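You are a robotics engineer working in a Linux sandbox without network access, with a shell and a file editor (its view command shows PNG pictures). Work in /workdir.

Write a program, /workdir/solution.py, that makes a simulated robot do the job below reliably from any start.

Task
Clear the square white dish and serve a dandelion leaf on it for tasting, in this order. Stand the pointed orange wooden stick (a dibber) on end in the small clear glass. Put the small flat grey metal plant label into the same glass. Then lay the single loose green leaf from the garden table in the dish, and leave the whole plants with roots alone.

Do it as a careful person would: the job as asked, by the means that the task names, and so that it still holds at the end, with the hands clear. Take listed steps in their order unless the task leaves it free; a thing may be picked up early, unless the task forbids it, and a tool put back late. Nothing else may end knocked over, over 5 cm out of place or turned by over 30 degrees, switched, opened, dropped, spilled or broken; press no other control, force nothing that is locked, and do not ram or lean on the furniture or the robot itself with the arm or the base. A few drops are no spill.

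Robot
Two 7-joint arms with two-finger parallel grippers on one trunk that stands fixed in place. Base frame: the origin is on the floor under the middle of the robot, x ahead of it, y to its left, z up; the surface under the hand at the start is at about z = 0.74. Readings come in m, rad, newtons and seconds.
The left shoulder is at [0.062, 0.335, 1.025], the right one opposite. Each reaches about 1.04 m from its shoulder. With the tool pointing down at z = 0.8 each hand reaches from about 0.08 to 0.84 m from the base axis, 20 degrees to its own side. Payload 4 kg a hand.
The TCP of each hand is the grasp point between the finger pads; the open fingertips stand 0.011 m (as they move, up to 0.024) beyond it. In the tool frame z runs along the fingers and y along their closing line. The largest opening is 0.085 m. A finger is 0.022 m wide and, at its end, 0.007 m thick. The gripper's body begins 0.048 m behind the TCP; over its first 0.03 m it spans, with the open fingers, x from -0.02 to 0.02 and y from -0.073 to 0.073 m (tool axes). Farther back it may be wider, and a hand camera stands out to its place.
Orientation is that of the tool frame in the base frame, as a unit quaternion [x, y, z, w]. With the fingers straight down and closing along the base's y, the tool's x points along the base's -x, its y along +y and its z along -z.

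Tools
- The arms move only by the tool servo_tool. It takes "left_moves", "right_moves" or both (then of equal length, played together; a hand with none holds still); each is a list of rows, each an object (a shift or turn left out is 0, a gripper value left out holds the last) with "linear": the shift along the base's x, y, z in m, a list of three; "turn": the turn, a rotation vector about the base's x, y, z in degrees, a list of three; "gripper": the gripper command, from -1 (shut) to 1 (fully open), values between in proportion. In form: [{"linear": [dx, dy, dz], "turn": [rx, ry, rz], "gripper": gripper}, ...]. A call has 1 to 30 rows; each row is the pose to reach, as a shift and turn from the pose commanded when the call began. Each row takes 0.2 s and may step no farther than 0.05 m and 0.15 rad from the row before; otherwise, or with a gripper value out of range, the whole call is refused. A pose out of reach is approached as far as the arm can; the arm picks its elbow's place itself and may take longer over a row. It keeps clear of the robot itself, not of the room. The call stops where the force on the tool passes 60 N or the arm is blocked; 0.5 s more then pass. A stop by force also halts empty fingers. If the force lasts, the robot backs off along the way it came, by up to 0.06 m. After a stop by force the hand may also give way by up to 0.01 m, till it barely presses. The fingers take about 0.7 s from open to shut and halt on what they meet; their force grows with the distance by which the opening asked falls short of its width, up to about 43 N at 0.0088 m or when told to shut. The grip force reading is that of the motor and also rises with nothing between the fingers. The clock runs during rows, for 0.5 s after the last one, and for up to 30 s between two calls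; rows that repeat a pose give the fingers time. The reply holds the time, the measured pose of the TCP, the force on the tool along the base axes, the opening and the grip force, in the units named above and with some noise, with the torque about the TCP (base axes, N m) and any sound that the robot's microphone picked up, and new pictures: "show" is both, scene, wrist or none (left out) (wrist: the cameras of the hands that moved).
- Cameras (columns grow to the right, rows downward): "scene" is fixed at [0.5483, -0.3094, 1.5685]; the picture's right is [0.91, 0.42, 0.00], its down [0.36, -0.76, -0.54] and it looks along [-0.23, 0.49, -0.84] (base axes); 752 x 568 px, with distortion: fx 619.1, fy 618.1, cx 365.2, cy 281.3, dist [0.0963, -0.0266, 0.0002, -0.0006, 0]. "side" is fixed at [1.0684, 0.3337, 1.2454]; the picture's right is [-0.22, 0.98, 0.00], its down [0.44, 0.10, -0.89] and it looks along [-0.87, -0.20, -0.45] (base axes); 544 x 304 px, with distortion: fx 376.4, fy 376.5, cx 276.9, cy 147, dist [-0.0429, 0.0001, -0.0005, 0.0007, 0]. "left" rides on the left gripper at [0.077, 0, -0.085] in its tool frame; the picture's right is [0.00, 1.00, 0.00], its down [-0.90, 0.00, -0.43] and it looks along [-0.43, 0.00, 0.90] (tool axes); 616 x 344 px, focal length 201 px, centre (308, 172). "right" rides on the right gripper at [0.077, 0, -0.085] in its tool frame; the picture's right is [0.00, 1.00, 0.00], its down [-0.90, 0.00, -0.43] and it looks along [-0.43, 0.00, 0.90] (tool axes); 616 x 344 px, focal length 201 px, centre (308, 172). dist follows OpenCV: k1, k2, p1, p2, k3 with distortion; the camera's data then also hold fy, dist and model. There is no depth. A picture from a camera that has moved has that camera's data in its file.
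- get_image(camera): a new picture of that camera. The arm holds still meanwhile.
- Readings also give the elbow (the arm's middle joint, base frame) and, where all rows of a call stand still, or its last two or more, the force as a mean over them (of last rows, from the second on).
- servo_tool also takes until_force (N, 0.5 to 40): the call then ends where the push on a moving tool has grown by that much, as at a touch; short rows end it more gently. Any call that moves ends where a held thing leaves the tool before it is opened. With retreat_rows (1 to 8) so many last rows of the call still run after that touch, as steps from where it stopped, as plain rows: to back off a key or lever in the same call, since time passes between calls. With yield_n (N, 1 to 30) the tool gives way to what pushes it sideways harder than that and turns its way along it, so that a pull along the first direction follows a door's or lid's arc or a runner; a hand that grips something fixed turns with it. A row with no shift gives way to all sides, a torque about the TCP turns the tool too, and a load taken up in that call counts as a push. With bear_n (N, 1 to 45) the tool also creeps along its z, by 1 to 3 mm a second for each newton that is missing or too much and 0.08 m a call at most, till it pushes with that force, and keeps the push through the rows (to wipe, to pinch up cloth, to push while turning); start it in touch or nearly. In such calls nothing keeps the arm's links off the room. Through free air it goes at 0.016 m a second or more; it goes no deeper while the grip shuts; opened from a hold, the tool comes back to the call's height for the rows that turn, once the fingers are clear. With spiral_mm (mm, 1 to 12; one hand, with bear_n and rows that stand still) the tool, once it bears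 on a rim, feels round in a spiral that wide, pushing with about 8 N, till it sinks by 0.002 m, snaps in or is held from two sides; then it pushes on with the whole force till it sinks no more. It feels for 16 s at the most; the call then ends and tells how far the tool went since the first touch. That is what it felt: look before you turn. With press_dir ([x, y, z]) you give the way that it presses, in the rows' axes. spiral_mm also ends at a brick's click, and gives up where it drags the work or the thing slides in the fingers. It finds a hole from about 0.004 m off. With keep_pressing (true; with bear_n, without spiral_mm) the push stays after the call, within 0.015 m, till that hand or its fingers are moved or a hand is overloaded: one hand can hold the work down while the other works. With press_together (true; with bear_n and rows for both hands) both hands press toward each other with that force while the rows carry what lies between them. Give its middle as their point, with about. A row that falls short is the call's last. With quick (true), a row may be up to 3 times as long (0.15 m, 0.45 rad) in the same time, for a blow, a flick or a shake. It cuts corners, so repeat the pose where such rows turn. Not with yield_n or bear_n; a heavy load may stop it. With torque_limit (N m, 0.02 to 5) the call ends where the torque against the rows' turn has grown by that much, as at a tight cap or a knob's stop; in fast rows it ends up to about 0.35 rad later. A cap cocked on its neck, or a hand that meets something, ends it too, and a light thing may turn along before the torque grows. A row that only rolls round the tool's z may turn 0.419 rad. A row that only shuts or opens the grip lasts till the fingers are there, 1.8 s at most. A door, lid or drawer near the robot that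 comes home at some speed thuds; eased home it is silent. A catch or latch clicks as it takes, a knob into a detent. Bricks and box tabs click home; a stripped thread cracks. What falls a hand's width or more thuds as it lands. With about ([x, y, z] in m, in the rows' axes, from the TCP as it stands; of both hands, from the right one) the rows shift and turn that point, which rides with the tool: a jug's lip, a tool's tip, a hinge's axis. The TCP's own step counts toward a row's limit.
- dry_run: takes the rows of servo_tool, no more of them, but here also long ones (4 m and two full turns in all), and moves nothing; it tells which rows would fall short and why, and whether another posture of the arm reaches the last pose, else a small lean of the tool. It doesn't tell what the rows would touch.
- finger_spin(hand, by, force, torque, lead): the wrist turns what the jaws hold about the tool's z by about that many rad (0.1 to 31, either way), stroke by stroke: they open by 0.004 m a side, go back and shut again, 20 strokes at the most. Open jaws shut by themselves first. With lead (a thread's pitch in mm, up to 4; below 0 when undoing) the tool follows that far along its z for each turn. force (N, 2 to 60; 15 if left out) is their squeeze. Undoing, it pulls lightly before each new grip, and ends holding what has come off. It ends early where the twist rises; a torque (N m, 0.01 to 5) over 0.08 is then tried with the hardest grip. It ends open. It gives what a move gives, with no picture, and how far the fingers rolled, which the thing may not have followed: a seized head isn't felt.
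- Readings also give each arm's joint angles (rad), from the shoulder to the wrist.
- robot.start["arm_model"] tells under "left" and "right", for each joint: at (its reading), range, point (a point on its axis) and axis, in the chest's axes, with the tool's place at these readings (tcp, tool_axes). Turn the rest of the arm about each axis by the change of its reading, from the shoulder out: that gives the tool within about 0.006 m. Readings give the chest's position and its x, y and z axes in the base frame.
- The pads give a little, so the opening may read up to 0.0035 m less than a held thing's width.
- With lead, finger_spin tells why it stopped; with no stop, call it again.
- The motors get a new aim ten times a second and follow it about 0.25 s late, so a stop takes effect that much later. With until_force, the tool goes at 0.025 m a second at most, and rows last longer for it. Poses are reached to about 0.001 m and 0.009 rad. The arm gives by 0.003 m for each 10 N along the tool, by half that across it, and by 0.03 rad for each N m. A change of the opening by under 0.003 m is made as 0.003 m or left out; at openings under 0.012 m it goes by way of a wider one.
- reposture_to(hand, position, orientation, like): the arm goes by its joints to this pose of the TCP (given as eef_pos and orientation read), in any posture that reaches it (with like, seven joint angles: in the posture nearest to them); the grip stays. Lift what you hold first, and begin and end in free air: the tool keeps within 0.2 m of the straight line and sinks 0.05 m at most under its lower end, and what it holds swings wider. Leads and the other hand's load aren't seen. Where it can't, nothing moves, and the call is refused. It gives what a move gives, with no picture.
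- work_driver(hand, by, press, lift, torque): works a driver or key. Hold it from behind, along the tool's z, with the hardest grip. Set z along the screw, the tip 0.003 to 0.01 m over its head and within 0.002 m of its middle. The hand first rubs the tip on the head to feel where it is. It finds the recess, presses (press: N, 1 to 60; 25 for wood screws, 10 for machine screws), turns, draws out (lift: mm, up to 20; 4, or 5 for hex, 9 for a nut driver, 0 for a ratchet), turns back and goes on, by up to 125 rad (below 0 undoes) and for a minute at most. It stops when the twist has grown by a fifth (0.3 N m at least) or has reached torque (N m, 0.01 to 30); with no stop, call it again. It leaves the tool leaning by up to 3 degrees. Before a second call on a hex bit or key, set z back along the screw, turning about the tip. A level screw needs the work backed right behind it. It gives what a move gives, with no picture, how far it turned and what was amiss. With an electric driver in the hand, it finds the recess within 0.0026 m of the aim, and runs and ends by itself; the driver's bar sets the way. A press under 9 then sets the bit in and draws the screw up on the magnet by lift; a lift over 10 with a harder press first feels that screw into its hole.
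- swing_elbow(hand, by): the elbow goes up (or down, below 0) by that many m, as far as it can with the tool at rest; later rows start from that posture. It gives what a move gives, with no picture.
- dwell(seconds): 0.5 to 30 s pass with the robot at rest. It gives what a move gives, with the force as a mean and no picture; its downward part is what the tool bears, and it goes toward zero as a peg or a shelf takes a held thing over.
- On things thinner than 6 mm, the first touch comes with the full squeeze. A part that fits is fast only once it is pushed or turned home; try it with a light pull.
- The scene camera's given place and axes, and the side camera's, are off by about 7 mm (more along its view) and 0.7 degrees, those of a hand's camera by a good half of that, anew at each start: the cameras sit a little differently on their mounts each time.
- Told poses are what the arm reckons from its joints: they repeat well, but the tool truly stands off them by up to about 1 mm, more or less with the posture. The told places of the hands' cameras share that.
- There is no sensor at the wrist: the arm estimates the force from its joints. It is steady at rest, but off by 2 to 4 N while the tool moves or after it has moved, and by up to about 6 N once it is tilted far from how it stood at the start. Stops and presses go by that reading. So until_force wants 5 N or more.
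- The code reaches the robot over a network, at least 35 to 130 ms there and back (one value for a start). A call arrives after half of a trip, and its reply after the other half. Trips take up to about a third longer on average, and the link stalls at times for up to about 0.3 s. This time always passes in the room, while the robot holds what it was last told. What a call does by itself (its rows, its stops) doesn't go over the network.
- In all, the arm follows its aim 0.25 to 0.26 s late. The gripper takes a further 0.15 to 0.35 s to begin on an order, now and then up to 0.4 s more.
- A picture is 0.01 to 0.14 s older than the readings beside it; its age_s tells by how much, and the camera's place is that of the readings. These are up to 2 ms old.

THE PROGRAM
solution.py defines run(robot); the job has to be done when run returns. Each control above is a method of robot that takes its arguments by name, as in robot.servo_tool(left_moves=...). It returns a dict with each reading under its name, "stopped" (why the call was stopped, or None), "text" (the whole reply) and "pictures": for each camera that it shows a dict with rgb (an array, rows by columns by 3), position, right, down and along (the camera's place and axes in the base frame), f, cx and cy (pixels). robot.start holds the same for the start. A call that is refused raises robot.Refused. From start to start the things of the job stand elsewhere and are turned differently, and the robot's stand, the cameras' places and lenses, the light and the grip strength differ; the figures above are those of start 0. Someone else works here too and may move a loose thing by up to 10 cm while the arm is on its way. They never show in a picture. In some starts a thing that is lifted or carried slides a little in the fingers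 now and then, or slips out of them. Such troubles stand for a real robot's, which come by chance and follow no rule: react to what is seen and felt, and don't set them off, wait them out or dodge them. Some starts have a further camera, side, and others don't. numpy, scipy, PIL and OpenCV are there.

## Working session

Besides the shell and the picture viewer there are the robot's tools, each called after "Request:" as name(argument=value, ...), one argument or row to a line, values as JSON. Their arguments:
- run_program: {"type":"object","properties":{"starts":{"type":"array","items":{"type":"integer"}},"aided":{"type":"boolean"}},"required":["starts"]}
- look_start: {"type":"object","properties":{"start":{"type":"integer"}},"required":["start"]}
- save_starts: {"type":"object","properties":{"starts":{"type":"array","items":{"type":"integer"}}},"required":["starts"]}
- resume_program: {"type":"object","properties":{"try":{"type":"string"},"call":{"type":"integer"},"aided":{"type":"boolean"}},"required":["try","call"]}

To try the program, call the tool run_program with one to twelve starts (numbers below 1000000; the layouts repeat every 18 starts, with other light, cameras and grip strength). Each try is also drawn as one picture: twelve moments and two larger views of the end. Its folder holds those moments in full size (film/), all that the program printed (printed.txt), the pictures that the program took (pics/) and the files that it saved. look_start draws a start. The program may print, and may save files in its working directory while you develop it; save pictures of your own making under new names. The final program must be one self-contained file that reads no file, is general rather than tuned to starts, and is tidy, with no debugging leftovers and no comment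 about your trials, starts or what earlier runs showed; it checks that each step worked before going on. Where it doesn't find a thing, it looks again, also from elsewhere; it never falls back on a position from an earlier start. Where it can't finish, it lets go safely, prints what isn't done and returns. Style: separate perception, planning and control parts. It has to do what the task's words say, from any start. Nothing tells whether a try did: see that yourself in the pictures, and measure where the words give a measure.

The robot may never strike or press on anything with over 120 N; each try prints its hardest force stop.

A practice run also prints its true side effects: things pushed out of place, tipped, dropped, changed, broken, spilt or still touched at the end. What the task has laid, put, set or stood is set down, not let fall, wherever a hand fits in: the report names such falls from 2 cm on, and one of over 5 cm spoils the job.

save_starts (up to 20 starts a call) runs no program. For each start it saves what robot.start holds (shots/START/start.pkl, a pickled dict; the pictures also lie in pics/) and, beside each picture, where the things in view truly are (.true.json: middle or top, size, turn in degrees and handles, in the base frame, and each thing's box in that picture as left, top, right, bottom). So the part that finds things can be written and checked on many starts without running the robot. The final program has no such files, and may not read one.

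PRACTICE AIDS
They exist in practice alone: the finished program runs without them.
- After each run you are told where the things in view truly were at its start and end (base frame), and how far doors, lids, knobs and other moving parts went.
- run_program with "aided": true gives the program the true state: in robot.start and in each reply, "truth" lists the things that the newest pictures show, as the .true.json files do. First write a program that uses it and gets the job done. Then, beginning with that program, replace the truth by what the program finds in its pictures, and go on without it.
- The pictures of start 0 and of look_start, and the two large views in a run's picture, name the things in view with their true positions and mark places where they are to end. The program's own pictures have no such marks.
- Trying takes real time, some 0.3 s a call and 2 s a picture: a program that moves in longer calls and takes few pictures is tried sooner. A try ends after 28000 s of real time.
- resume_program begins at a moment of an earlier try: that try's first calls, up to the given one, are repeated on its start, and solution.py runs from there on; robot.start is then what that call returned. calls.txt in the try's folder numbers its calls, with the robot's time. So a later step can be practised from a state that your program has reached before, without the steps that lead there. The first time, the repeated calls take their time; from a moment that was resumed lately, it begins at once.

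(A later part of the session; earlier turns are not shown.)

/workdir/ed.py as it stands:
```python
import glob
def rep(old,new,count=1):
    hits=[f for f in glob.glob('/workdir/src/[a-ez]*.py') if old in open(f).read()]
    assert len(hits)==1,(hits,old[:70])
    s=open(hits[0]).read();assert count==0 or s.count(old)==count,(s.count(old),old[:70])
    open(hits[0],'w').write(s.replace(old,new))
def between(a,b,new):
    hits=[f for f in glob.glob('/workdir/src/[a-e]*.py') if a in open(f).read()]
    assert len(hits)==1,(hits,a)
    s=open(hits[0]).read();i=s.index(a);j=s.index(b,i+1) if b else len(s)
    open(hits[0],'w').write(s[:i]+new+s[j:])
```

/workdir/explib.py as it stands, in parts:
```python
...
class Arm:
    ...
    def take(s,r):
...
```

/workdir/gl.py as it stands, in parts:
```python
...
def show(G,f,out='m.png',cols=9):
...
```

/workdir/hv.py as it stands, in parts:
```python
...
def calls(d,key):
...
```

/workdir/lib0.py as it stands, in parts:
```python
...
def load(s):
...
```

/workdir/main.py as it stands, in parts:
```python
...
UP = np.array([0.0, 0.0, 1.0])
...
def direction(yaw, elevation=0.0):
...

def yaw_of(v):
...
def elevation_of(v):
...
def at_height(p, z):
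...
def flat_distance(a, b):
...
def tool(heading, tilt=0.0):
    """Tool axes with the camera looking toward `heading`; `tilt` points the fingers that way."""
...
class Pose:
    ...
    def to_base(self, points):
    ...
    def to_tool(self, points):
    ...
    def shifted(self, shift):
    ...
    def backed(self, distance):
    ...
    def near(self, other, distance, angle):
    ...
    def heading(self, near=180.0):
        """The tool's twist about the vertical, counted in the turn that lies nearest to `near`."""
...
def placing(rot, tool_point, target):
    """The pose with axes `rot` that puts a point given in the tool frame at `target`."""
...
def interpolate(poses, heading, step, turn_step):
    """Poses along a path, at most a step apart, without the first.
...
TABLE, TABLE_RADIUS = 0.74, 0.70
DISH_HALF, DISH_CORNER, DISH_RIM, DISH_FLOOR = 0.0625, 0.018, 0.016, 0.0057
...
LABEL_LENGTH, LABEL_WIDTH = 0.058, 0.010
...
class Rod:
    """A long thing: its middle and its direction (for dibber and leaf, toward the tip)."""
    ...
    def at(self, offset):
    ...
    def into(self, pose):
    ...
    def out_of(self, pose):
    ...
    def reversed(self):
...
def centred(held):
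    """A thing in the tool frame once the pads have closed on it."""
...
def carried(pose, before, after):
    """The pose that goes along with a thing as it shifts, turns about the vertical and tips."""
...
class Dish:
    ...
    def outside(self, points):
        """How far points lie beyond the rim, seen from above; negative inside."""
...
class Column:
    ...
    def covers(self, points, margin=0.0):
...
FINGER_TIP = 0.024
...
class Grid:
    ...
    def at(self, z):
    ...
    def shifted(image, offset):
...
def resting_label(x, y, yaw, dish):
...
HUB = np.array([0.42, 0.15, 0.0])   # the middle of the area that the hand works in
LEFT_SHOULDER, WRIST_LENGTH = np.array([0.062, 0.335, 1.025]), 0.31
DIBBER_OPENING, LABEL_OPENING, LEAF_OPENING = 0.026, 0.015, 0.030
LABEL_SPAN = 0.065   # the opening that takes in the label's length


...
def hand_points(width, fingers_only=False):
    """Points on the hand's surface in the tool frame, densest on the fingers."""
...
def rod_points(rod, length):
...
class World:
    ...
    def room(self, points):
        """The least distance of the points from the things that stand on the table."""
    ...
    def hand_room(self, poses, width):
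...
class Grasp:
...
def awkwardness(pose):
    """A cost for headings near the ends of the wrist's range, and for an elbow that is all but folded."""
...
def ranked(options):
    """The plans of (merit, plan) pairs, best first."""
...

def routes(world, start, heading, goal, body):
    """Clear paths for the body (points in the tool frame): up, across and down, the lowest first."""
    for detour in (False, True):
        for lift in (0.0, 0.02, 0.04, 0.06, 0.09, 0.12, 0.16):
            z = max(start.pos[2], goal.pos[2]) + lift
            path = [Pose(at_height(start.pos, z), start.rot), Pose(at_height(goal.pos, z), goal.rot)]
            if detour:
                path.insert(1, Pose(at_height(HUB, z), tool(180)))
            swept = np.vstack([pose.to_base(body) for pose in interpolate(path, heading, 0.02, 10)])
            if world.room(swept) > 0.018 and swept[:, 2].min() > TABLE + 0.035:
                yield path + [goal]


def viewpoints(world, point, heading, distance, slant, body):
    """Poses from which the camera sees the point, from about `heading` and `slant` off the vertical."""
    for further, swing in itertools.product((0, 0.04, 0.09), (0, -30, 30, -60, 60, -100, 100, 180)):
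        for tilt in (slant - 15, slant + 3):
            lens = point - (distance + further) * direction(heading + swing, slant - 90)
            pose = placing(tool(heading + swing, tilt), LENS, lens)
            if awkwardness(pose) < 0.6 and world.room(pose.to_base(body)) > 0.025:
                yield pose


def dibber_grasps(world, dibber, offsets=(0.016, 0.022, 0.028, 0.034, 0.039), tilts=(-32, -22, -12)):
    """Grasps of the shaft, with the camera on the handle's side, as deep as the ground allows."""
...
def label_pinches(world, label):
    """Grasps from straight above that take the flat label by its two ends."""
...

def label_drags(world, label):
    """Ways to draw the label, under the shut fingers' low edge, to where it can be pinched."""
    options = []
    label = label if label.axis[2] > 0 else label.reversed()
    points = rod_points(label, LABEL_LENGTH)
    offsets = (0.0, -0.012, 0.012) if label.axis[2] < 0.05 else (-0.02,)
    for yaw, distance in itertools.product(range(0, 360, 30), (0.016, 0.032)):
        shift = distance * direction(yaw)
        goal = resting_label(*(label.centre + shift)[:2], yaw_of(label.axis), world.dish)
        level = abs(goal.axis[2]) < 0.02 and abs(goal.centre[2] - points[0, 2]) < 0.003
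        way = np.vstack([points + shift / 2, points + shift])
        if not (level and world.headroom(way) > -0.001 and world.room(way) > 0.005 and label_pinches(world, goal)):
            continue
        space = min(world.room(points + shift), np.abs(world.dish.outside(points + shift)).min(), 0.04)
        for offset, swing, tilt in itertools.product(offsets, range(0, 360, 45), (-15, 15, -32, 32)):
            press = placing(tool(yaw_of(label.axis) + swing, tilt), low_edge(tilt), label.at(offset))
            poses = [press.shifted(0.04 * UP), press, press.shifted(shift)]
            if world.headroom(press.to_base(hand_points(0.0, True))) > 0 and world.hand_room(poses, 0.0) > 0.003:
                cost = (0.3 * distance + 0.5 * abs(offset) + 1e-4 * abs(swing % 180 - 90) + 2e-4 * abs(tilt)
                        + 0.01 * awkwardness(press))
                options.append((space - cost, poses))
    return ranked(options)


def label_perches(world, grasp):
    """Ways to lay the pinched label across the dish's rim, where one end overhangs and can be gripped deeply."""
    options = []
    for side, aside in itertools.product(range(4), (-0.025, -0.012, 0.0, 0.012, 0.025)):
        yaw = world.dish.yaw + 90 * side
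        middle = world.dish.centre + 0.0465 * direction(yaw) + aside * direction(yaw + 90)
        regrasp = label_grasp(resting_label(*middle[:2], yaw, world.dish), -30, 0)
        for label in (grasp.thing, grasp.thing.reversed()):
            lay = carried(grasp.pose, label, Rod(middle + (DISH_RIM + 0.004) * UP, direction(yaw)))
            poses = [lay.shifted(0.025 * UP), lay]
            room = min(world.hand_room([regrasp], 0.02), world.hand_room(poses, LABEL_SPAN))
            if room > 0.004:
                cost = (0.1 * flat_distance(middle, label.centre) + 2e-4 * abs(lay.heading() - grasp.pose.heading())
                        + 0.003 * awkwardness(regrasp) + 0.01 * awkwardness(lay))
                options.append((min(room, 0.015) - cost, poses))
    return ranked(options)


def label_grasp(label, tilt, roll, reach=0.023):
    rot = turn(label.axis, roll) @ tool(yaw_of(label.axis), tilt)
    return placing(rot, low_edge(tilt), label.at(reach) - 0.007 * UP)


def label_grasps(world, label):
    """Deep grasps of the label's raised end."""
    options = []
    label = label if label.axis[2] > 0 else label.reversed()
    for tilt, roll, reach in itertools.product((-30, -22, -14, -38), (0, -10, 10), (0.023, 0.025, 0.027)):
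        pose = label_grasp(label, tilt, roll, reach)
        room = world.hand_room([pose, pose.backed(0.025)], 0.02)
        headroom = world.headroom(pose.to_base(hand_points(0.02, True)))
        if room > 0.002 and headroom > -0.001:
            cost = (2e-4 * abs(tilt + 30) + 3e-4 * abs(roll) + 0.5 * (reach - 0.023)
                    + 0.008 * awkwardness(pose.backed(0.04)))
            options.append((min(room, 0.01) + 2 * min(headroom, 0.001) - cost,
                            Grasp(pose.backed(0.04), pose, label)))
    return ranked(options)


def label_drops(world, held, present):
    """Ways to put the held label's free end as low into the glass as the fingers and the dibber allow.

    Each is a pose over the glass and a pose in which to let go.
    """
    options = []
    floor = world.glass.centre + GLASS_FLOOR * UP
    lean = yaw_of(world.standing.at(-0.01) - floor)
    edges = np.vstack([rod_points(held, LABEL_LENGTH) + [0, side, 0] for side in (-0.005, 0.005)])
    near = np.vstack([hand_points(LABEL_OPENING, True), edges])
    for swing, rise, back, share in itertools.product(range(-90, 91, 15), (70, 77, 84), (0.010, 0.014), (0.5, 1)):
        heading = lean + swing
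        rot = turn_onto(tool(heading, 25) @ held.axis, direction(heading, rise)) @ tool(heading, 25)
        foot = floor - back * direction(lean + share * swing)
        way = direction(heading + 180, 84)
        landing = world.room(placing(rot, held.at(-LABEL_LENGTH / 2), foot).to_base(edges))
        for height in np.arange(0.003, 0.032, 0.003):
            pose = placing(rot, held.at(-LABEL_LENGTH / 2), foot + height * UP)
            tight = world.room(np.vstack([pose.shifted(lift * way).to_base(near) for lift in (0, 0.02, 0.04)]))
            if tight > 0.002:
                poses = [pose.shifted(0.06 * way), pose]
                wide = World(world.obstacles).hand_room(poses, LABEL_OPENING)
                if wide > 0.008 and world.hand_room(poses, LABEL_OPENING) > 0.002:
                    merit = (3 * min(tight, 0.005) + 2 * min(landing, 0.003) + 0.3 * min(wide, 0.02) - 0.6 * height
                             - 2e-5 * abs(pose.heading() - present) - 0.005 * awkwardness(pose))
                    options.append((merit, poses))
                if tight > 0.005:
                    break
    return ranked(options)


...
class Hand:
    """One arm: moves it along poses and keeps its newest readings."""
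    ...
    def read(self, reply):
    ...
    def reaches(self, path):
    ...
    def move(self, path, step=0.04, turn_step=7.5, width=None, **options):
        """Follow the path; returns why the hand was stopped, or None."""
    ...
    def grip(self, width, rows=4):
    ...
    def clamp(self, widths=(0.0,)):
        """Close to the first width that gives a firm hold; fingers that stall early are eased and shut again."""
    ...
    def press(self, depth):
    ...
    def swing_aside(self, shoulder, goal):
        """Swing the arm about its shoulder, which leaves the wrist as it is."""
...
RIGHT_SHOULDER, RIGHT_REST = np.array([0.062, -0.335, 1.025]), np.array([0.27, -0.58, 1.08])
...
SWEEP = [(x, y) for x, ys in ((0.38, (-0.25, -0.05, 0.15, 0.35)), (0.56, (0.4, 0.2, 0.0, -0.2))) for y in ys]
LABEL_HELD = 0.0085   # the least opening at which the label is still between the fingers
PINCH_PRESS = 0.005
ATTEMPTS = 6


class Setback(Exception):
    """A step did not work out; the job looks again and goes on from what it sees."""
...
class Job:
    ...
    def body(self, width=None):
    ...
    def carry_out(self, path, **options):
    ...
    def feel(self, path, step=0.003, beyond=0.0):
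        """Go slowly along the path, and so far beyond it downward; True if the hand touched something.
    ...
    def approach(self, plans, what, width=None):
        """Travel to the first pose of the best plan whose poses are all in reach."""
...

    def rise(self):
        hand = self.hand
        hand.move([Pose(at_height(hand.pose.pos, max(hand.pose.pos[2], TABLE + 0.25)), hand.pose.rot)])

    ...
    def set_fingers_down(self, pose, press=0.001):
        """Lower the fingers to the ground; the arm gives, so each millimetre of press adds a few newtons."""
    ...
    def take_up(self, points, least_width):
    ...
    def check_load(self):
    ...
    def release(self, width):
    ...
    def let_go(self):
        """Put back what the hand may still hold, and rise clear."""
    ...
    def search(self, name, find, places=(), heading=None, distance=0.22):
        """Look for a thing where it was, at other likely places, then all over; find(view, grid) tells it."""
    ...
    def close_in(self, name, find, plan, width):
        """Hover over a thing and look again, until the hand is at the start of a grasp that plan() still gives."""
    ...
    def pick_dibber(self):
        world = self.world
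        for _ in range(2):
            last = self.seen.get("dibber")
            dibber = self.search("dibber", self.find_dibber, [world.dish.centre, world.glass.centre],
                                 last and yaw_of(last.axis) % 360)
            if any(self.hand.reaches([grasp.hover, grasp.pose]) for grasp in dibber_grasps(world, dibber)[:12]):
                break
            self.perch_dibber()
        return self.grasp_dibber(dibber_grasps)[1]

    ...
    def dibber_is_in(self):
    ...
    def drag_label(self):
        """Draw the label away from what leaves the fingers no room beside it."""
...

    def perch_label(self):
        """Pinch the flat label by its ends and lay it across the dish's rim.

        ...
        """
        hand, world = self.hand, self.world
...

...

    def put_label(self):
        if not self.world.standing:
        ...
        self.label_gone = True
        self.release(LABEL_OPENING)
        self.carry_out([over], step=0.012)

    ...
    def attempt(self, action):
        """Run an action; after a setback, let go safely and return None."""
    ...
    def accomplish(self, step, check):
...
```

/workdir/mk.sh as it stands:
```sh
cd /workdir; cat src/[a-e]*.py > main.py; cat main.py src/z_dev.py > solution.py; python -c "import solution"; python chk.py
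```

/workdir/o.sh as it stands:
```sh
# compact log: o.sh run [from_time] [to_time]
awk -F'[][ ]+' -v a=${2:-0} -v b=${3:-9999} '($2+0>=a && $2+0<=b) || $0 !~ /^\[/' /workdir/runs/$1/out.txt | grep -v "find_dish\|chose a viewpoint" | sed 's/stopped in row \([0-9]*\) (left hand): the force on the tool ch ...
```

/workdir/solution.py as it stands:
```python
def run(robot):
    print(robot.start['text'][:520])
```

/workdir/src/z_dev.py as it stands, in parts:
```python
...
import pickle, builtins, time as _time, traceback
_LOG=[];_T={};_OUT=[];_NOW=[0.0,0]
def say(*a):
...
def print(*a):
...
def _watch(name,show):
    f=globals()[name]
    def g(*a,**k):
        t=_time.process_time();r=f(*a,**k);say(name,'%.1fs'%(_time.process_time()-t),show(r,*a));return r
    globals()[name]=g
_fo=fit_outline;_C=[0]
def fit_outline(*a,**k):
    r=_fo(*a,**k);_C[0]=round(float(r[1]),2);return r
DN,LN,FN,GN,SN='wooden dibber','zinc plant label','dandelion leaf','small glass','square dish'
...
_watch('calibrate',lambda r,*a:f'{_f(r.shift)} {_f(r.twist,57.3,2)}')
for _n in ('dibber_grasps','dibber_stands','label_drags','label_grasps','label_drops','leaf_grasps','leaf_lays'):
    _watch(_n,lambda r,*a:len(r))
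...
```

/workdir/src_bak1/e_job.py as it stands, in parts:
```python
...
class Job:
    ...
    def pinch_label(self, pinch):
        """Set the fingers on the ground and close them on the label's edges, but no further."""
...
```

```bash
cd /workdir; cat > e1.py <<'E'
from ed import *
between('def routes(','def viewpoints(','''def routes(world, start, heading, goal, body):
    """Clear paths for the body (points in the tool frame): up, across and down, the simplest and lowest first.

    A tool that leans toward something tall is set upright before it turns.
    """
    def clear(path, margin):
        swept = np.vstack([pose.to_base(body) for pose in interpolate(path, heading, 0.02, 10)])
        return world.room(swept) > margin and swept[:, 2].min() > TABLE + 0.035

    for upright, detour, lift in itertools.product((False, True), (False, True), (0, 0.02, 0.04, 0.06, 0.09, 0.12, 0.16)):
        z = max(start.pos[2], goal.pos[2]) + lift
        raised = Pose(at_height(start.pos, z), start.rot)
        ready = Pose(raised.pos, tool(heading)) if upright else raised
        across = [Pose(at_height(HUB, z), tool(180))] * detour + [Pose(at_height(goal.pos, z), goal.rot)]
        if clear([ready] + across, 0.018):
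            if not upright:
                yield [raised] + across + [goal]
            elif clear([raised, ready], min(world.room(raised.to_base(body)) - 0.002, 0.018)):
                yield [raised, ready] + across + [goal]


''')
rep("0.003 * awkwardness(regrasp) + 0.01 * awkwardness(lay)","0.01 * (awkwardness(regrasp) + awkwardness(lay))")
E
python e1.py; sh mk.sh; python - <<'E'
import re
L=open('runs/048_start206/calls.txt').read().split('\n')
print(';'.join(L[205:240]))
E
cat > xr1.py <<'E'

def run(robot):
    job=Job(robot)
    job.accomplish(job.survey, lambda: job.world.glass)
    job.dibber_is_in()
    job.attempt(job.pick_label)
E
cat main.py xr1.py src/z_dev.py > solution.py; python -c "import solution"
```

```text
unused: [] []
long: [835]
206 356.4 s servo_tool;207 357.1 s dry_run;208 358.6 s servo_tool;209 359.4 s servo_tool;210 360.0 s dry_run;211 365.2 s servo_tool;212 366.4 s servo_tool;213 368.7 s servo_tool;214 369.7 s servo_tool;215 372.2 s servo_tool;216 373.6 s servo_tool;217 373.7 s dry_run;218 377.9 s servo_tool;219 378.6 s servo_tool;220 379.6 s dry_run;221 384.8 s servo_tool;222 385.9 s servo_tool;223 388.4 s servo_tool;224 389.3 s servo_tool;225 391.9 s servo_tool;226 393.2 s servo_tool;227 393.5 s dry_run;228 397.7 s servo_tool;229 398.5 s servo_tool;230 399.3 s dry_run;231 404.4 s servo_tool;232 405.6 s servo_tool;233 407.8 s servo_tool;234 408.8 s servo_tool;235 411.4 s servo_tool;236 412.7 s servo_tool;237 412.8 s dry_run;238 417.0 s servo_tool;239 417.8 s servo_tool;240 418.8 s dry_run
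```

Request:
resume_program(
  try="048_start206",
  call=209,
  aided=true,
)

```text
start 206: the program ran to its end; ended at 513 s after 83 calls; force stops 0; side effects: none; picture: runs/050_start206/film.png
truly, at the start (base frame, m): wooden dibber middle [0.43, 0.162, 0.76], turned 161.0 degrees; small glass top [0.363, 0.408, 0.749], turned -8.0 degrees; zinc plant label middle [0.465, 0.171, 0.747], turned -22.0 degrees; dandelion leaf middle [0.42, -0.121, 0.741], its own corners [[0.368, -0.068, 0.741], [0.431, -0.165, 0.743], [0.464, -0.154, 0.743], [0.373, -0.064, 0.741]], 100% lying open; dish top [0.478, 0.191, 0.746], turned 71.0 degrees; small glass middle [0.363, 0.408, 0.769], turned -8.0 degrees; twine spool middle [0.456, 0.086, 0.778], turned 90.0 degrees; wooden salad bowl middle [0.665, 0.51, 0.795], turned 90.0 degrees; twine end middle [0.502, 0.082, 0.752]; short twine middle [0.541, 0.027, 0.741]; twine coil middle [0.542, 0.114, 0.742]; square dish middle [0.477, 0.191, 0.749], turned 71.0 degrees; cigarette stub middle [0.611, 0.096, 0.76], turned 98.0 degrees; cigarette stub middle [0.618, 0.086, 0.753], turned 170.0 degrees; cigarette stub middle [0.625, 0.098, 0.76], turned 78.0 degrees; cigarette stub middle [0.617, 0.108, 0.753], turned 174.0 degrees
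truly, at the end (base frame, m): wooden dibber middle [0.346, 0.418, 0.812], turned 151.0 degrees; small glass top [0.363, 0.408, 0.749], turned -8.0 degrees; zinc plant label middle [0.518, 0.204, 0.751], turned -15.0 degrees; dandelion leaf middle [0.42, -0.121, 0.741], its own corners [[0.368, -0.068, 0.741], [0.431, -0.165, 0.743], [0.464, -0.154, 0.743], [0.373, -0.064, 0.741]], 100% lying open; dish top [0.475, 0.193, 0.745], turned 71.0 degrees; square dish middle [0.475, 0.193, 0.747], turned 71.0 degrees; twine spool middle [0.456, 0.086, 0.778], turned 90.0 degrees; twine coil middle [0.542, 0.114, 0.742]; twine end middle [0.502, 0.083, 0.752]; cigarette stub middle [0.622, 0.119, 0.753], turned -178.0 degrees; cigarette stub middle [0.611, 0.096, 0.76], turned 98.0 degrees; cigarette stub middle [0.617, 0.108, 0.753], turned 174.0 degrees; ashtray middle [0.62, 0.102, 0.753], turned 90.0 degrees; cigarette stub middle [0.625, 0.098, 0.76], turned 78.0 degrees; cigarette stub middle [0.624, 0.097, 0.753], turned -174.0 degrees; cigarette stub middle [0.618, 0.086, 0.753], turned 170.0 degrees
[510] there is no clear way to the label
```

```bash
cd /workdir; sh o.sh 050_start206 420 | head -40
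```

```text
[422.3 c36] chose the label (498.9,204.3,774.5) h71 z(-0.08,-0.24,-0.97) room 58.3
[426.1 c38]    servo (499.2,204.9,774.5) w 0.0 gf 36.0 F [1.0, 0.2, 2.4] TOUCH
[436.1 c44] find_lying_label (519.4,203.0,752.6) yaw 162.6 el -11.9 c0.6 | T (518,202,752) -17.0 11 
[436.1 c44] label_grasps 0
[436.1 c44] label_drags 60
[441.9 c46] chose the label (499.4,204.6,774.5) h73 z(-0.08,-0.25,-0.97) room 58.5
[445.4 c48]    servo (499.4,204.5,774.6) w 0.0 gf 35.4 F [2.6, -0.3, 1.9] TOUCH
[455.6 c54] find_lying_label (519.1,203.1,752.6) yaw 162.4 el -11.9 c0.58 | T (518,202,752) -17.0 11 
[455.6 c54] label_grasps 0
[455.6 c54] label_drags 60
[461.6 c56] chose the label (499.1,204.9,774.5) h72 z(-0.08,-0.25,-0.97) room 58.5
[465.3 c58]    servo (499.4,205.1,774.6) w 0.0 gf 24.1 F [2.3, -0.4, 0.6] TOUCH
[475.2 c64] find_lying_label (519.0,203.2,752.6) yaw 163.5 el -11.9 c0.58 | T (518,202,751) -17.0 11 
[475.2 c64] label_grasps 0
[475.2 c64] label_drags 60
[481.4 c66] chose the label (499.0,204.5,774.5) h74 z(-0.07,-0.25,-0.97) room 58.4
[485.3 c68]    servo (498.7,204.7,774.3) w 0.0 gf 35.6 F [1.3, 0.4, 2.0] TOUCH
[495.3 c74] find_lying_label (518.6,204.3,752.5) yaw 164.8 el -11.6 c0.55 | T (518,203,751) -16.0 11 
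[495.3 c74] label_grasps 0
[495.3 c74] label_drags 60
[501.4 c76] chose the label (498.5,205.2,774.6) h75 z(-0.07,-0.25,-0.97) room 58.5
[504.9 c78]    servo (498.7,205.7,774.6) w 0.0 gf 34.1 F [1.9, 0.2, 1.2] TOUCH
[509.8 c81] label_grasps 0
[509.8 c81] !! there is no clear way to the label
[512.0 c82]    servo (471.0,221.2,812.4) w 0.0079 gf 0.1 F [1.4, -0.6, -3.7] 
```

```bash
cd /workdir; cat > e1.py <<'E'
from ed import *
rep('''    for upright, detour, lift in itertools.product((False, True), (False, True), (0, 0.02, 0.04, 0.06, 0.09, 0.12, 0.16)):
''','''    for upright, detour, lift in itertools.product((0, 1), (0, 1), (0.0, 0.02, 0.04, 0.06, 0.09, 0.12, 0.16)):
''')
rep('''DIBBER_OPENING, LABEL_OPENING, LEAF_OPENING = 0.026, 0.015, 0.030
LABEL_SPAN = 0.065   # the opening that takes in the label's length
''','''DIBBER_OPENING, LABEL_OPENING, LEAF_OPENING = 0.026, 0.020, 0.030
LABEL_SPAN = 0.065      # the opening that takes in the label's length
LABEL_RELEASE = 0.015   # the opening that lets go of it inside the glass
''')
between('def label_drags(','def label_drags(' if 0 else '    """Ways to draw the label','''def label_holds(world, label):
    """Grasps of a leaning label's edges wherever the fingers get below them, good enough to move it."""
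    options = []
    fingers = np.vstack([hand_points(width, True) + [slack, 0, 0]
                         for width in (LABEL_OPENING, LABEL_WIDTH) for slack in (-0.002, 0.002)])
    for swing, tilt, offset in itertools.product((0, 180), (0, -15, 15, -30), np.arange(-0.03, 0.031, 0.005)):
        pose = placing(tool(yaw_of(label.axis) + swing, tilt), [0, 0, FINGER_TIP - 0.006], label.at(offset))
        pose = pose.shifted(max(0.0003 - world.headroom(pose.to_base(fingers)), 0.0) * UP)
        x, _, z = pose.to_tool(rod_points(label, LABEL_LENGTH)).T
        bite = np.minimum(FINGER_TIP - z, 0.011 - np.abs(x)).max()
        room = world.hand_room([pose, pose.shifted(0.04 * UP)], LABEL_OPENING)
        if bite > 0.003 and room > 0.003:
            merit = min(room, 0.01) + 3 * min(bite, 0.006) - 1e-4 * abs(tilt) - 0.01 * awkwardness(pose)
            options.append((merit, Grasp(pose.shifted(0.04 * UP), pose, label)))
    return ranked(options)


def label_drags(world, label):
''')
between('def label_perches(','def label_grasp(','''def label_perches(world, grasp, width):
    """Ways to lay the grasped label across the dish's rim, where one end overhangs and can be gripped deeply."""
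    options = []
    for side, aside in itertools.product(range(4), (-0.025, -0.012, 0.0, 0.012, 0.025)):
        yaw = world.dish.yaw + 90 * side
        middle = world.dish.centre + 0.0465 * direction(yaw) + aside * direction(yaw + 90)
        regrasp = label_grasp(resting_label(*middle[:2], yaw, world.dish), -30, 0)
        for label in (grasp.thing, grasp.thing.reversed()):
            lay = carried(grasp.pose, label, Rod(middle + (DISH_RIM + 0.004) * UP, direction(yaw)))
            lay = lay.shifted(max(0.002 - world.headroom(lay.to_base(hand_points(width, True))), 0.0) * UP)
            poses = [lay.shifted(0.025 * UP), lay]
            room = min(world.hand_room([regrasp], LABEL_OPENING), world.hand_room(poses, width))
            if room > 0.004:
                cost = (0.1 * flat_distance(middle, label.centre) + 1e-4 * abs(lay.heading() - grasp.pose.heading())
                        + 0.02 * (awkwardness(regrasp) + awkwardness(lay)))
                options.append((min(room, 0.015) - cost, poses))
    return ranked(options)


''')
rep('''        room = world.hand_room([pose, pose.backed(0.025)], 0.02)
        headroom = world.headroom(pose.to_base(hand_points(0.02, True)))
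''','''        room = world.hand_room([pose, pose.backed(0.025)], LABEL_OPENING)
        headroom = world.headroom(pose.to_base(hand_points(LABEL_OPENING, True)))
''')
rep("near = np.vstack([hand_points(LABEL_OPENING, True), edges])","near = np.vstack([hand_points(LABEL_RELEASE, True), edges])")
rep('''hand_room(poses, LABEL_OPENING)
                if wide > 0.008 and world.hand_room(poses, LABEL_OPENING) > 0.002:''','''hand_room(poses, LABEL_RELEASE)
                if wide > 0.008 and world.hand_room(poses, LABEL_RELEASE) > 0.002:''')
rep("        self.release(LABEL_OPENING)","        self.release(LABEL_RELEASE)")
between('    def perch_label(','    def put_label(','''    def pinch_label(self, grasp):
        """The pads get hardly a millimetre of the flat label's ends, so they bear on the ground while they close."""
        hand = self.hand
        self.set_fingers_down(grasp.pose, PINCH_PRESS)
        hand.grip(LABEL_LENGTH - 0.004, 2)
        hand.press(-PINCH_PRESS - 0.002)
        self.take_up(rod_points(grasp.thing.into(hand.pose), LABEL_LENGTH), LABEL_LENGTH - 0.002)

    def grasp_label(self, grasp):
        """Close on the leaning label's edges, no harder than it takes to hold it."""
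        hand = self.hand
        self.carry_out([grasp.pose.shifted((grasp.hover.pos - grasp.pose.pos) / 2)], step=0.015)
        self.feel([grasp.pose])
        hand.clamp((0.007, 0.002))
        if hand.width > LABEL_WIDTH + 0.002:
            raise Setback("the fingers do not close on the label")
        held = centred(grasp.thing.into(hand.pose))
        self.take_up(rod_points(held, LABEL_LENGTH), LABEL_WIDTH - 0.0015)
        return held

    def perch_label(self, plan, take, width):
        """Take the label in the best way that it allows, and lay it across the dish's rim."""
        hand, world = self.hand, self.world
        grasp = self.close_in("label", self.find_label, plan, width)
        perches = [poses for poses in label_perches(world, grasp, width)[:6] if hand.reaches(poses)]
        if not perches:
            raise Setback("there is no place on the rim for the label")
        over, lay = perches[0]
        take(grasp)
        if world.dish.outside(grasp.thing.centre) < 0 and lay.near(hand.pose, 0.09, 35):
            self.carry_out([Pose(at_height(hand.pose.pos, max(hand.pose.pos[2] + 0.008, lay.pos[2])), hand.pose.rot),
                            lay], step=0.012)
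        else:
            self.carry_out([hand.pose.shifted(0.04 * UP)], step=0.015)
            over, lay = self.approach(perches, "the dish's rim")
            self.carry_out([lay], step=0.012)
        self.release(width)
        self.carry_out([over], step=0.015)

    def pick_label(self):
        """Take the label by a raised end; one that has none within reach is first laid across the rim."""
        hand, world = self.hand, self.world
        for _ in range(5):
            self.label_gone = self.label_lifted
            label = self.search("label", self.find_label, [world.dish.centre, world.glass.centre], 170)
            self.label_gone = self.label_lifted = False
            leaning = abs(elevation_of(label.axis)) > 8
            if leaning and self.within_reach(label_grasps(world, label)):
                break
            if leaning and self.within_reach(label_holds(world, label)):
                self.perch_label(label_holds, self.grasp_label, LABEL_OPENING)
            elif not leaning and self.within_reach(label_pinches(world, label)):
                self.perch_label(label_pinches, self.pinch_label, LABEL_SPAN)
            else:
                self.drag_label()
        else:
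            raise Setback("the label does not come to lie where it can be taken")
        held = self.grasp_label(self.close_in("label", self.find_label, label_grasps, LABEL_OPENING))
        self.carry_out([hand.pose.shifted(0.04 * UP)], step=0.012)
        self.check_load()
        self.label_lifted = True
        return held

''')
rep('''LABEL_HELD = 0.0085   # the least opening at which the label is still between the fingers
PINCH_PRESS = 0.005
ATTEMPTS = 6
''','''PINCH_PRESS = 0.005
ATTEMPTS = 8
''')
rep('''            if any(self.hand.reaches([grasp.hover, grasp.pose]) for grasp in dibber_grasps(world, dibber)[:12]):
''','''            if self.within_reach(dibber_grasps(world, dibber)):
''')
rep('''    def rise(self):''','''    def within_reach(self, grasps):
        return any(self.hand.reaches([grasp.hover, grasp.pose]) for grasp in grasps[:12])

    def rise(self):''')
rep("'label_drags','label_grasps',","'label_drags','label_grasps','label_holds','label_pinches','label_perches',")
rep("    f=globals()[name]\n    def g(*a,**k):\n        t=_time.process_time();r=f(*a,**k);say(name,'%.1fs'%(_time.process_time()-t),show(r,*a));return r","    f=globals()[name]\n    def g(*a,**k):\n        t=_time.process_time();_D[0]+=1\n        try:r=f(*a,**k)\n        finally:_D[0]-=1\n        if not _D[0]:say(name,'%.1fs'%(_time.process_time()-t),show(r,*a))\n        return r")
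rep("_LOG=[];","_D=[0];_LOG=[];")
E
python e1.py; sh mk.sh; cat > xq9.py <<'E'

def run(robot):
    import random
    job=Job(robot);hand=job.hand;out=open('trials.txt','w');rnd=random.Random(int(1e4*robot.start['left_eef_pos'][0]))
    Hand(robot, "right").swing_aside(RIGHT_SHOULDER, RIGHT_REST)
    job.accomplish(job.survey, lambda: job.world.glass)
    job.accomplish(job.stand_dibber, job.dibber_is_in)
    o=[]
    def spy(name,tag):
        f=getattr(job,name)
        def g(*a):o.append(tag(*a));return f(*a)
        setattr(job,name,g)
    spy('drag_label',lambda:'D');spy('perch_label',lambda p,*a:'P' if p is label_pinches else 'H')
    where='start'
    for trial in range(N):
        del o[:];held=None;t0=hand.reply['time']
        for _ in range(6):
            try: held=job.pick_label();break
            except Setback as s:
                o.append('slip' if 'left the tool' in str(s) else '<'+str(s)[:60]+'>');say('!!',s);job.let_go()
                if 'nowhere' in str(s):break
        builtins.print('%.0f'%t0,where,'ok' if held else 'FAILED',*o,file=out,flush=True)
        if not held:break
        dish=job.world.dish
        for _ in range(200):
            kind=rnd.choice(['near','near','any','any','table'])
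            if kind=='near':a,b,y=rnd.uniform(0.012,0.044),rnd.uniform(-0.03,0.03),rnd.uniform(-12,12)
            elif kind=='any':a,b,y=rnd.uniform(-0.06,0.06),rnd.uniform(-0.06,0.06),rnd.uniform(-90,90)
            else:a,b,y=rnd.uniform(-0.06,0.15),rnd.uniform(-0.2,-0.05),rnd.uniform(-90,90)
            c=dish.centre+a*direction(161)+b*direction(251)
            goal=Rod(c,direction(161+y));p=carried(hand.pose,held.out_of(hand.pose),goal)
            p=p.shifted((0.003-job.world.headroom(p.to_base(np.vstack([hand_points(0.02,True),job.load.points]))))*UP)
            if job.world.room(p.to_base(job.body(0.02)))>0.01 and job.world.top.covers(c,-0.05) and hand.reaches([p]):break
        where='%s(%.0f,%.0f,%.0f)'%(kind,a*1e3,b*1e3,y);say('=== put',where)
        try:
            job.approach([[p.shifted(0.04*UP),p]],'put');job.carry_out([p],step=0.02)
        except Setback as s: where+='*'
        job.release(0.016);hand.move([hand.pose.shifted(0.04*UP)],step=0.02)
        job.seen['label']=goal
N=14
E
cat main.py xq9.py src/z_dev.py > solution.py; python -c "import solution"
```

```text
unused: [] []
long: []
```

Request:
run_program(
  starts=[112,206,113],
  aided=true,
)

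```text
start 112: the program ran to its end; ended at 1373 s after 997 calls; force stops 0; side effects: none; picture: runs/051_start112/film.png
truly, at the start (base frame, m): wooden dibber middle [0.48, 0.162, 0.76], turned 161.0 degrees; small glass top [0.313, 0.055, 0.749], turned 9.0 degrees; zinc plant label middle [0.515, 0.171, 0.747], turned -22.0 degrees; dandelion leaf middle [0.47, -0.121, 0.741], its own corners [[0.418, -0.068, 0.741], [0.481, -0.165, 0.743], [0.514, -0.154, 0.743], [0.423, -0.064, 0.741]], 100% lying open; dish top [0.528, 0.191, 0.746], turned 71.0 degrees; twine spool middle [0.506, 0.086, 0.778], turned 90.0 degrees; short twine middle [0.591, 0.027, 0.741]; twine end middle [0.552, 0.082, 0.752]; chopping board middle [0.714, -0.161, 0.744], turned -48.0 degrees; cigarette stub middle [0.661, 0.096, 0.76], turned 98.0 degrees; square dish middle [0.527, 0.191, 0.749], turned 71.0 degrees; cigarette stub middle [0.668, 0.086, 0.753], turned 170.0 degrees; twine coil middle [0.592, 0.114, 0.742]; cigarette stub middle [0.675, 0.098, 0.76], turned 78.0 degrees; cigarette stub middle [0.674, 0.097, 0.753], turned -174.0 degrees; cigarette stub middle [0.667, 0.108, 0.753], turned 174.0 degrees
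truly, at the end (base frame, m): wooden dibber middle [0.294, 0.06, 0.811], turned 164.0 degrees; small glass top [0.313, 0.055, 0.749], turned 9.0 degrees; zinc plant label middle [0.506, 0.176, 0.746], turned 9.0 degrees; dandelion leaf middle [0.47, -0.121, 0.741], its own corners [[0.418, -0.068, 0.741], [0.481, -0.165, 0.743], [0.514, -0.154, 0.743], [0.423, -0.064, 0.741]], 100% lying open; dish top [0.524, 0.192, 0.745], turned 71.0 degrees; square dish middle [0.524, 0.192, 0.747], turned 71.0 degrees; twine spool middle [0.506, 0.086, 0.778], turned 90.0 degrees; twine end middle [0.554, 0.08, 0.752]; twine coil middle [0.593, 0.113, 0.742]; cigarette stub middle [0.661, 0.096, 0.76], turned 98.0 degrees; short twine middle [0.591, 0.027, 0.741]; cigarette stub middle [0.667, 0.108, 0.753], turned 174.0 degrees; cigarette stub middle [0.672, 0.119, 0.753], turned -178.0 degrees; small glass middle [0.313, 0.055, 0.769], turned 9.0 degrees; ashtray middle [0.67, 0.102, 0.753], turned 90.0 degrees; cigarette stub middle [0.675, 0.098, 0.76], turned 78.0 degrees

start 206: the program ran to its end; ended at 631 s after 469 calls; force stops 0; side effects: none; picture: runs/051_start206/film.png
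truly, at the start (base frame, m): wooden dibber middle [0.43, 0.162, 0.76], turned 161.0 degrees; small glass top [0.363, 0.408, 0.749], turned -8.0 degrees; zinc plant label middle [0.465, 0.171, 0.747], turned -22.0 degrees; dandelion leaf middle [0.42, -0.121, 0.741], its own corners [[0.368, -0.068, 0.741], [0.431, -0.165, 0.743], [0.464, -0.154, 0.743], [0.373, -0.064, 0.741]], 100% lying open; dish top [0.478, 0.191, 0.746], turned 71.0 degrees; small glass middle [0.363, 0.408, 0.769], turned -8.0 degrees; twine spool middle [0.456, 0.086, 0.778], turned 90.0 degrees; wooden salad bowl middle [0.665, 0.51, 0.795], turned 90.0 degrees; twine end middle [0.502, 0.082, 0.752]; short twine middle [0.541, 0.027, 0.741]; twine coil middle [0.542, 0.114, 0.742]; square dish middle [0.477, 0.191, 0.749], turned 71.0 degrees; cigarette stub middle [0.611, 0.096, 0.76], turned 98.0 degrees; cigarette stub middle [0.618, 0.086, 0.753], turned 170.0 degrees; cigarette stub middle [0.625, 0.098, 0.76], turned 78.0 degrees; cigarette stub middle [0.617, 0.108, 0.753], turned 174.0 degrees
truly, at the end (base frame, m): wooden dibber middle [0.346, 0.418, 0.812], turned 151.0 degrees; small glass top [0.363, 0.408, 0.749], turned -8.0 degrees; zinc plant label middle [0.49, 0.237, 0.754], turned -108.0 degrees; dandelion leaf middle [0.42, -0.121, 0.741], its own corners [[0.368, -0.068, 0.741], [0.431, -0.165, 0.743], [0.464, -0.154, 0.743], [0.373, -0.064, 0.741]], 100% lying open; dish top [0.475, 0.191, 0.746], turned 70.0 degrees; chopping board middle [0.664, -0.161, 0.744], turned -48.0 degrees; short twine middle [0.541, 0.027, 0.741]; twine spool middle [0.456, 0.086, 0.778], turned 90.0 degrees; twine end middle [0.502, 0.082, 0.752]; cigarette stub middle [0.618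, 0.086, 0.753], turned 170.0 degrees; cigarette stub middle [0.611, 0.096, 0.76], turned 98.0 degrees; cigarette stub middle [0.625, 0.098, 0.76], turned 78.0 degrees; cigarette stub middle [0.624, 0.097, 0.753], turned -174.0 degrees; ashtray middle [0.62, 0.102, 0.753], turned 90.0 degrees; twine coil middle [0.542, 0.114, 0.742]; cigarette stub middle [0.617, 0.108, 0.753], turned 174.0 degrees

start 113: the program ran to its end; ended at 531 s after 436 calls; force stops 0; side effects: none; picture: runs/051_start113/film.png
truly, at the start (base frame, m): wooden dibber middle [0.48, 0.163, 0.76], turned 161.0 degrees; small glass top [0.514, 0.43, 0.749], turned 143.0 degrees; zinc plant label middle [0.514, 0.171, 0.747], turned -22.0 degrees; dandelion leaf middle [0.47, -0.121, 0.741], its own corners [[0.418, -0.068, 0.741], [0.481, -0.165, 0.743], [0.514, -0.154, 0.743], [0.423, -0.064, 0.741]], 100% lying open; dish top [0.527, 0.191, 0.746], turned 71.0 degrees; small glass middle [0.514, 0.43, 0.769], turned 143.0 degrees; twine spool middle [0.506, 0.086, 0.778], turned 90.0 degrees; wooden salad bowl middle [0.715, 0.51, 0.795], turned 90.0 degrees; twine end middle [0.552, 0.082, 0.752]; short twine middle [0.591, 0.027, 0.741]; square dish middle [0.527, 0.191, 0.749], turned 71.0 degrees; twine coil middle [0.592, 0.114, 0.742]; cigarette stub middle [0.661, 0.096, 0.76], turned 98.0 degrees; cigarette stub middle [0.668, 0.086, 0.753], turned 170.0 degrees; cigarette stub middle [0.675, 0.098, 0.76], turned 78.0 degrees; cigarette stub middle [0.667, 0.108, 0.753], turned 174.0 degrees
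truly, at the end (base frame, m): wooden dibber middle [0.513, 0.45, 0.812], turned 91.0 degrees; small glass top [0.514, 0.43, 0.749], turned 143.0 degrees; zinc plant label middle [0.512, 0.281, 0.753], turned -104.0 degrees; dandelion leaf middle [0.47, -0.121, 0.741], its own corners [[0.418, -0.068, 0.741], [0.481, -0.165, 0.743], [0.514, -0.154, 0.743], [0.423, -0.064, 0.741]], 100% lying open; dish top [0.544, 0.227, 0.745], turned 80.0 degrees; square dish middle [0.544, 0.227, 0.747], turned 80.0 degrees; small glass middle [0.514, 0.43, 0.769], turned 143.0 degrees; twine spool middle [0.506, 0.086, 0.778], turned 90.0 degrees; twine coil middle [0.592, 0.114, 0.742]; twine end middle [0.553, 0.081, 0.752]; cigarette stub middle [0.672, 0.119, 0.753], turned -178.0 degrees; cigarette stub middle [0.667, 0.108, 0.753], turned 174.0 degrees; cigarette stub middle [0.661, 0.096, 0.76], turned 98.0 degrees; ashtray middle [0.67, 0.102, 0.753], turned 90.0 degrees; cigarette stub middle [0.675, 0.098, 0.76], turned 78.0 degrees; cigarette stub middle [0.674, 0.097, 0.753], turned -174.0 degrees
```

```bash
cd /workdir; tail -n 20 runs/051*/trials.txt | cut -c1-260
```

```text
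==> runs/051_start112/trials.txt <==
106 start ok P
159 near(31,-28,8) ok D P
231 table(3,-168,14) ok P
293 any(-57,-21,2) ok <the fingers are empty> <the label is no longer where it was> <the fingers are empty> <the fingers are empty> <the fingers are empty>
548 near(24,-17,12) ok D P
620 near(12,24,8) ok D P
694 near(36,17,3) ok H
740 near(36,-9,-8) ok H
789 any(29,-34,-19) ok D P
863 any(-51,6,-61) ok D D P
948 any(-54,-25,-42) ok <the fingers are empty> H
1045 any(-29,-27,-14) ok D P
1123 any(-20,-1,-28) ok D P
1222 any(-31,9,-61) ok D P <there is no clear way to the label> D P

==> runs/051_start113/trials.txt <==
104 start ok P
152 any(14,-26,6) ok D P
218 table(44,-114,23) ok P
281 any(22,-5,-62) ok P
336 table(60,-74,84) FAILED D P P slip P slip P slip <the fingers are empty> D P slip H <the label is no longer where it was>

==> runs/051_start206/trials.txt <==
104 start ok P slip P
218 table(4,-187,47) ok D D D P slip D D P <the label is no longer where it was> P slip D D P
488 any(-0,-46,-18) FAILED D P slip D P <the label is nowhere to be seen>
```

```bash
cd /workdir; sh o.sh 051_start112 285 420 | grep -v "glass_cand\|label_drags\|label_perches" | cut -c1-150 | head -70
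```

```text
[287.8 c191] chose put (559.3,201.5,776.7) h163 z(0.67,-0.20,-0.71) room 27.7
[289.9 c193] inhand rel label true end (0.7,0.9,1.6) mid (1.0,0.6,1.3) ang 1
[291.7 c194]    servo (559.6,202.0,776.9) w 0.016 gf 0.1 F [-1.9, 1.6, 2.6] 
[297.3 c198] find_lying_label (589.6,193.5,756.7) yaw 162.1 el -19.5 c0.79 | T (590,193,757) 162.0 20 
[297.3 c198] label_grasps 27
[297.3 c199]    dry left hand would fall short: row 5 (row 5: joint 6 at its end (1 is at the shoulder); short by 0.007 
[297.3 c200]    dry left hand would fall short: row 5 (row 5: joint 6 at its end (1 is at the shoulder); short by 0.008 
[297.3 c201] label_grasps 27
[308.9 c204] chose the label (605.6,188.3,783.3) h342 z(-0.23,0.07,-0.97) room 39.6
[309.7 c205] find_lying_label (598.7,190.5,753.8) yaw 163.8 el 24.7 c0.69 | T (590,193,757) 162.0 20 
[309.7 c205] label_grasps 36
[317.7 c208] chose the label (576.2,197.0,782.7) h164 z(0.48,-0.14,-0.87) room 26.0
[318.6 c209] find_lying_label (596.2,192.0,754.8) yaw 158.5 el 26.3 c0.67 | T (590,193,757) 162.0 20 
[318.6 c209] label_grasps 36
[322.8 c212]    servo (574.6,199.9,783.9) w 0.02 gf 0.1 F [-0.2, 0.4, 0.7] 
[324.6 c213]    servo (575.1,200.1,784.1) w 0.0059 gf 0.0 F [-1.4, -0.5, 1.0] 
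[324.6 c213] !! the fingers are empty
[325.5 c214] inhand rel label true end (-1.8,-0.4,-6.8) mid (-4.4,1.3,-4.9) ang 7 SLID
[327.4 c215]    servo (575.2,200.1,784.2) w 0.014 gf 0.0 F [-1.4, -0.6, 1.0] 
[332.1 c219] find_lying_label (589.9,193.3,756.7) yaw 162.5 el -19.5 c0.67 | T (590,193,757) 162.0 20 
[332.1 c219] label_grasps 27
[332.1 c220]    dry left hand would fall short: row 5 (row 5: joint 6 at its end (1 is at the shoulder); short by 0.007 
[332.1 c221]    dry left hand would fall short: row 5 (row 5: joint 6 at its end (1 is at the shoulder); short by 0.007 
[332.1 c222] label_grasps 27
[342.9 c225] chose the label (605.9,188.2,783.3) h342 z(-0.23,0.07,-0.97) room 39.3
[343.7 c226] find_lying_label (599.0,190.5,753.8) yaw 162.4 el 24.7 c0.64 | T (590,193,757) 162.0 20 
[343.7 c226] label_grasps 36
[343.7 c227]    dry left hand would fall short: row 6, 7, 8 (row 6: joint 6, 7 at its end (1 is at the shoulder); short 
[343.7 c228]    dry left hand would fall short: row 6, 7, 8 (row 6: joint 6, 7 at its end (1 is at the shoulder); short 
[343.7 c229]    dry left hand would fall short: row 6, 7, 8 (row 6: joint 6, 7 at its end (1 is at the shoulder); short 
[343.7 c230]    dry left hand would fall short: row 6, 7, 8 (row 6: joint 6, 7 at its end (1 is at the shoulder); short 
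[343.7 c231]    dry left hand would fall short: row 6, 7, 8 (row 6: joint 6, 7 at its end (1 is at the shoulder); short 
[343.7 c232]    dry left hand would fall short: row 6, 7, 8 (row 6: joint 6, 7 at its end (1 is at the shoulder); short 
[343.7 c233]    dry left hand would fall short: row 6, 7, 8 (row 6: joint 6, 7 at its end (1 is at the shoulder); short 
[343.7 c234]    dry left hand would fall short: row 6, 7, 8 (row 6: joint 6, 7 at its end (1 is at the shoulder); short 
[343.7 c235]    dry left hand would fall short: row 6, 7, 8 (row 6: joint 6, 7 at its end (1 is at the shoulder); short 
[343.7 c236]    dry left hand would fall short: row 6, 7, 8 (row 6: joint 6, 7 at its end (1 is at the shoulder); short 
[343.7 c237]    dry left hand would fall short: row 6, 7, 8 (row 6: joint 6, 7 at its end (1 is at the shoulder); short 
[343.7 c238]    dry left hand would fall short: row 6, 7, 8 (row 6: joint 6, 7 at its end (1 is at the shoulder); short 
[343.7 c239]    dry left hand would fall short: row 6, 7, 8 (row 6: joint 6, 7 at its end (1 is at the shoulder); short 
[343.7 c240]    dry left hand would fall short: row 6, 7, 8 (row 6: joint 6, 7 at its end (1 is at the shoulder); short 
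[343.7 c241]    dry left hand would fall short: row 6, 7, 8 (row 6: joint 7 at its end (1 is at the shoulder); short by 
[343.7 c242]    dry left hand would fall short: row 6, 7, 8 (row 6: joint 6, 7 at its end (1 is at the shoulder); short 
[354.5 c245] chose the label (577.8,201.4,782.4) h169 z(0.45,-0.25,-0.86) room 39.8
[355.4 c246] find_lying_label (589.4,193.4,756.7) yaw 162.3 el -19.5 c0.76 | T (590,193,757) 162.0 20 
[355.4 c246] label_grasps 27
[366.3 c249] chose the label (605.4,188.3,783.3) h342 z(-0.23,0.07,-0.97) room 39.6
[367.2 c250] find_lying_label (597.7,190.9,754.1) yaw 162.2 el 25.2 c0.7 | T (590,193,757) 162.0 20 
[367.2 c250] label_grasps 36
[367.2 c251]    dry left hand would fall short: row 6, 7, 8 (row 6: joint 6, 7 at its end (1 is at the shoulder); short 
[367.2 c252]    dry left hand would fall short: row 6, 7, 8 (row 6: joint 6, 7 at its end (1 is at the shoulder); short 
[367.2 c253]    dry left hand would fall short: row 6, 7, 8 (row 6: joint 6, 7 at its end (1 is at the shoulder); short 
[367.2 c254]    dry left hand would fall short: row 6, 7, 8 (row 6: joint 6, 7 at its end (1 is at the shoulder); short 
[367.2 c255]    dry left hand would fall short: row 6, 7, 8 (row 6: joint 6, 7 at its end (1 is at the shoulder); short 
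[367.2 c256]    dry left hand would fall short: row 6, 7, 8 (row 6: joint 6, 7 at its end (1 is at the shoulder); short 
[367.2 c257]    dry left hand would fall short: row 6, 7, 8 (row 6: joint 6, 7 at its end (1 is at the shoulder); short 
[367.2 c258]    dry left hand would fall short: row 6, 7, 8 (row 6: joint 6, 7 at its end (1 is at the shoulder); short 
[367.2 c259]    dry left hand would fall short: row 6, 7, 8 (row 6: joint 6, 7 at its end (1 is at the shoulder); short 
[367.2 c260]    dry left hand would fall short: row 6, 7, 8 (row 6: joint 6, 7 at its end (1 is at the shoulder); short 
[367.2 c261]    dry left hand would fall short: row 6, 7, 8 (row 6: joint 6, 7 at its end (1 is at the shoulder); short 
[367.2 c262]    dry left hand would fall short: row 6, 7, 8 (row 6: joint 6, 7 at its end (1 is at the shoulder); short 
[367.2 c263]    dry left hand would fall short: row 6, 7, 8 (row 6: joint 7 at its end (1 is at the shoulder); short by 
[367.2 c264]    dry left hand would fall short: row 6, 7, 8 (row 6: joint 6, 7 at its end (1 is at the shoulder); short 
[367.2 c265]    dry left hand would fall short: row 6, 7, 8 (row 6: joint 7 at its end (1 is at the shoulder); short by 
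[367.2 c266]    dry left hand would fall short: row 6, 7, 8 (row 6: joint 6, 7 at its end (1 is at the shoulder); short 
[378.2 c269] chose the label (576.6,201.8,782.9) h169 z(0.45,-0.25,-0.86) room 40.0
[379.0 c270] find_lying_label (590.6,193.1,757.0) yaw 158.5 el 0.0 c0.69 | T (590,193,757) 162.0 20 
[379.0 c270] label_grasps 26
[379.0 c270] !! the label is no longer where it was
[381.4 c271]    servo (558.1,211.8,817.1) w 0.0284 gf 0.0 F [-0.7, 0.1, 1.4] 
```

```bash
cd /workdir; sh o.sh 051_start206 560 640 | grep -v "glass_cand\|label_drags\|label_perches" | cut -c1-170 | head -40
```

```text
[561.0 c415]    servo (478.5,198.2,763.4) w 0.0653 gf 0.1 F [0.7, -0.8, 0.2] TOUCH
[564.4 c417]    servo (480.4,197.2,764.6) w 0.0576 gf 17.2 F [-2.3, -0.1, 14.8] 
[569.4 c421] chose the dish's rim (492.0,236.1,777.7) h160 z(-0.00,0.00,-1.00) room 52.9
[571.5 c423] inhand rel label true end (-1.0,0.7,-0.2) mid (-1.2,0.7,-0.1) ang 0
[573.3 c424]    servo (491.5,236.3,778.5) w 0.0653 gf 0.0 F [0.4, 0.9, -2.0] 
[577.3 c428] find_lying_label None c0.39 | T (490,237,754) -108.0 14 
[580.2 c431] find_lying_label None c0.29 | T (490,237,754) -108.0 14 
[584.7 c434] find_lying_label None c0.29 | T (490,237,754) -108.0 14 
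[590.8 c437] find_lying_label None c0.31 | T (490,237,754) -108.0 14 
[594.3 c440] find_lying_label None c0.73 | T (490,237,754) -108.0 14 
[598.1 c443] find_lying_label None c0.34 | T (490,237,754) -108.0 14 
[601.8 c446] find_lying_label (490.8,238.7,754.2) yaw 71.5 el 15.1 c0.47 | T (490,237,754) -108.0 14 
[605.5 c449] find_lying_label None c0.36 | T (490,237,754) -108.0 14 
[609.2 c452] find_lying_label (490.7,238.4,754.2) yaw 71.2 el 14.8 c0.71 | T (490,237,754) -108.0 14 
[612.9 c455] find_lying_label None c0.39 | T (490,237,754) -108.0 14 
[616.1 c458] find_lying_label (490.5,238.3,754.2) yaw 72.1 el 15.1 c0.68 | T (490,237,754) -108.0 14 
[619.5 c461] find_lying_label None c0.33 | T (490,237,754) -108.0 14 
[623.7 c464] find_lying_label None c0.9 | T (490,237,754) -108.0 14 
[627.4 c467] find_lying_label None c0.59 | T (490,237,754) -108.0 14 
[627.4 c467] !! the label is nowhere to be seen
[629.3 c468]    servo (524.0,-193.2,922.2) w 0.0852 gf 0.1 F [0.1, -1.2, -2.4] 
```

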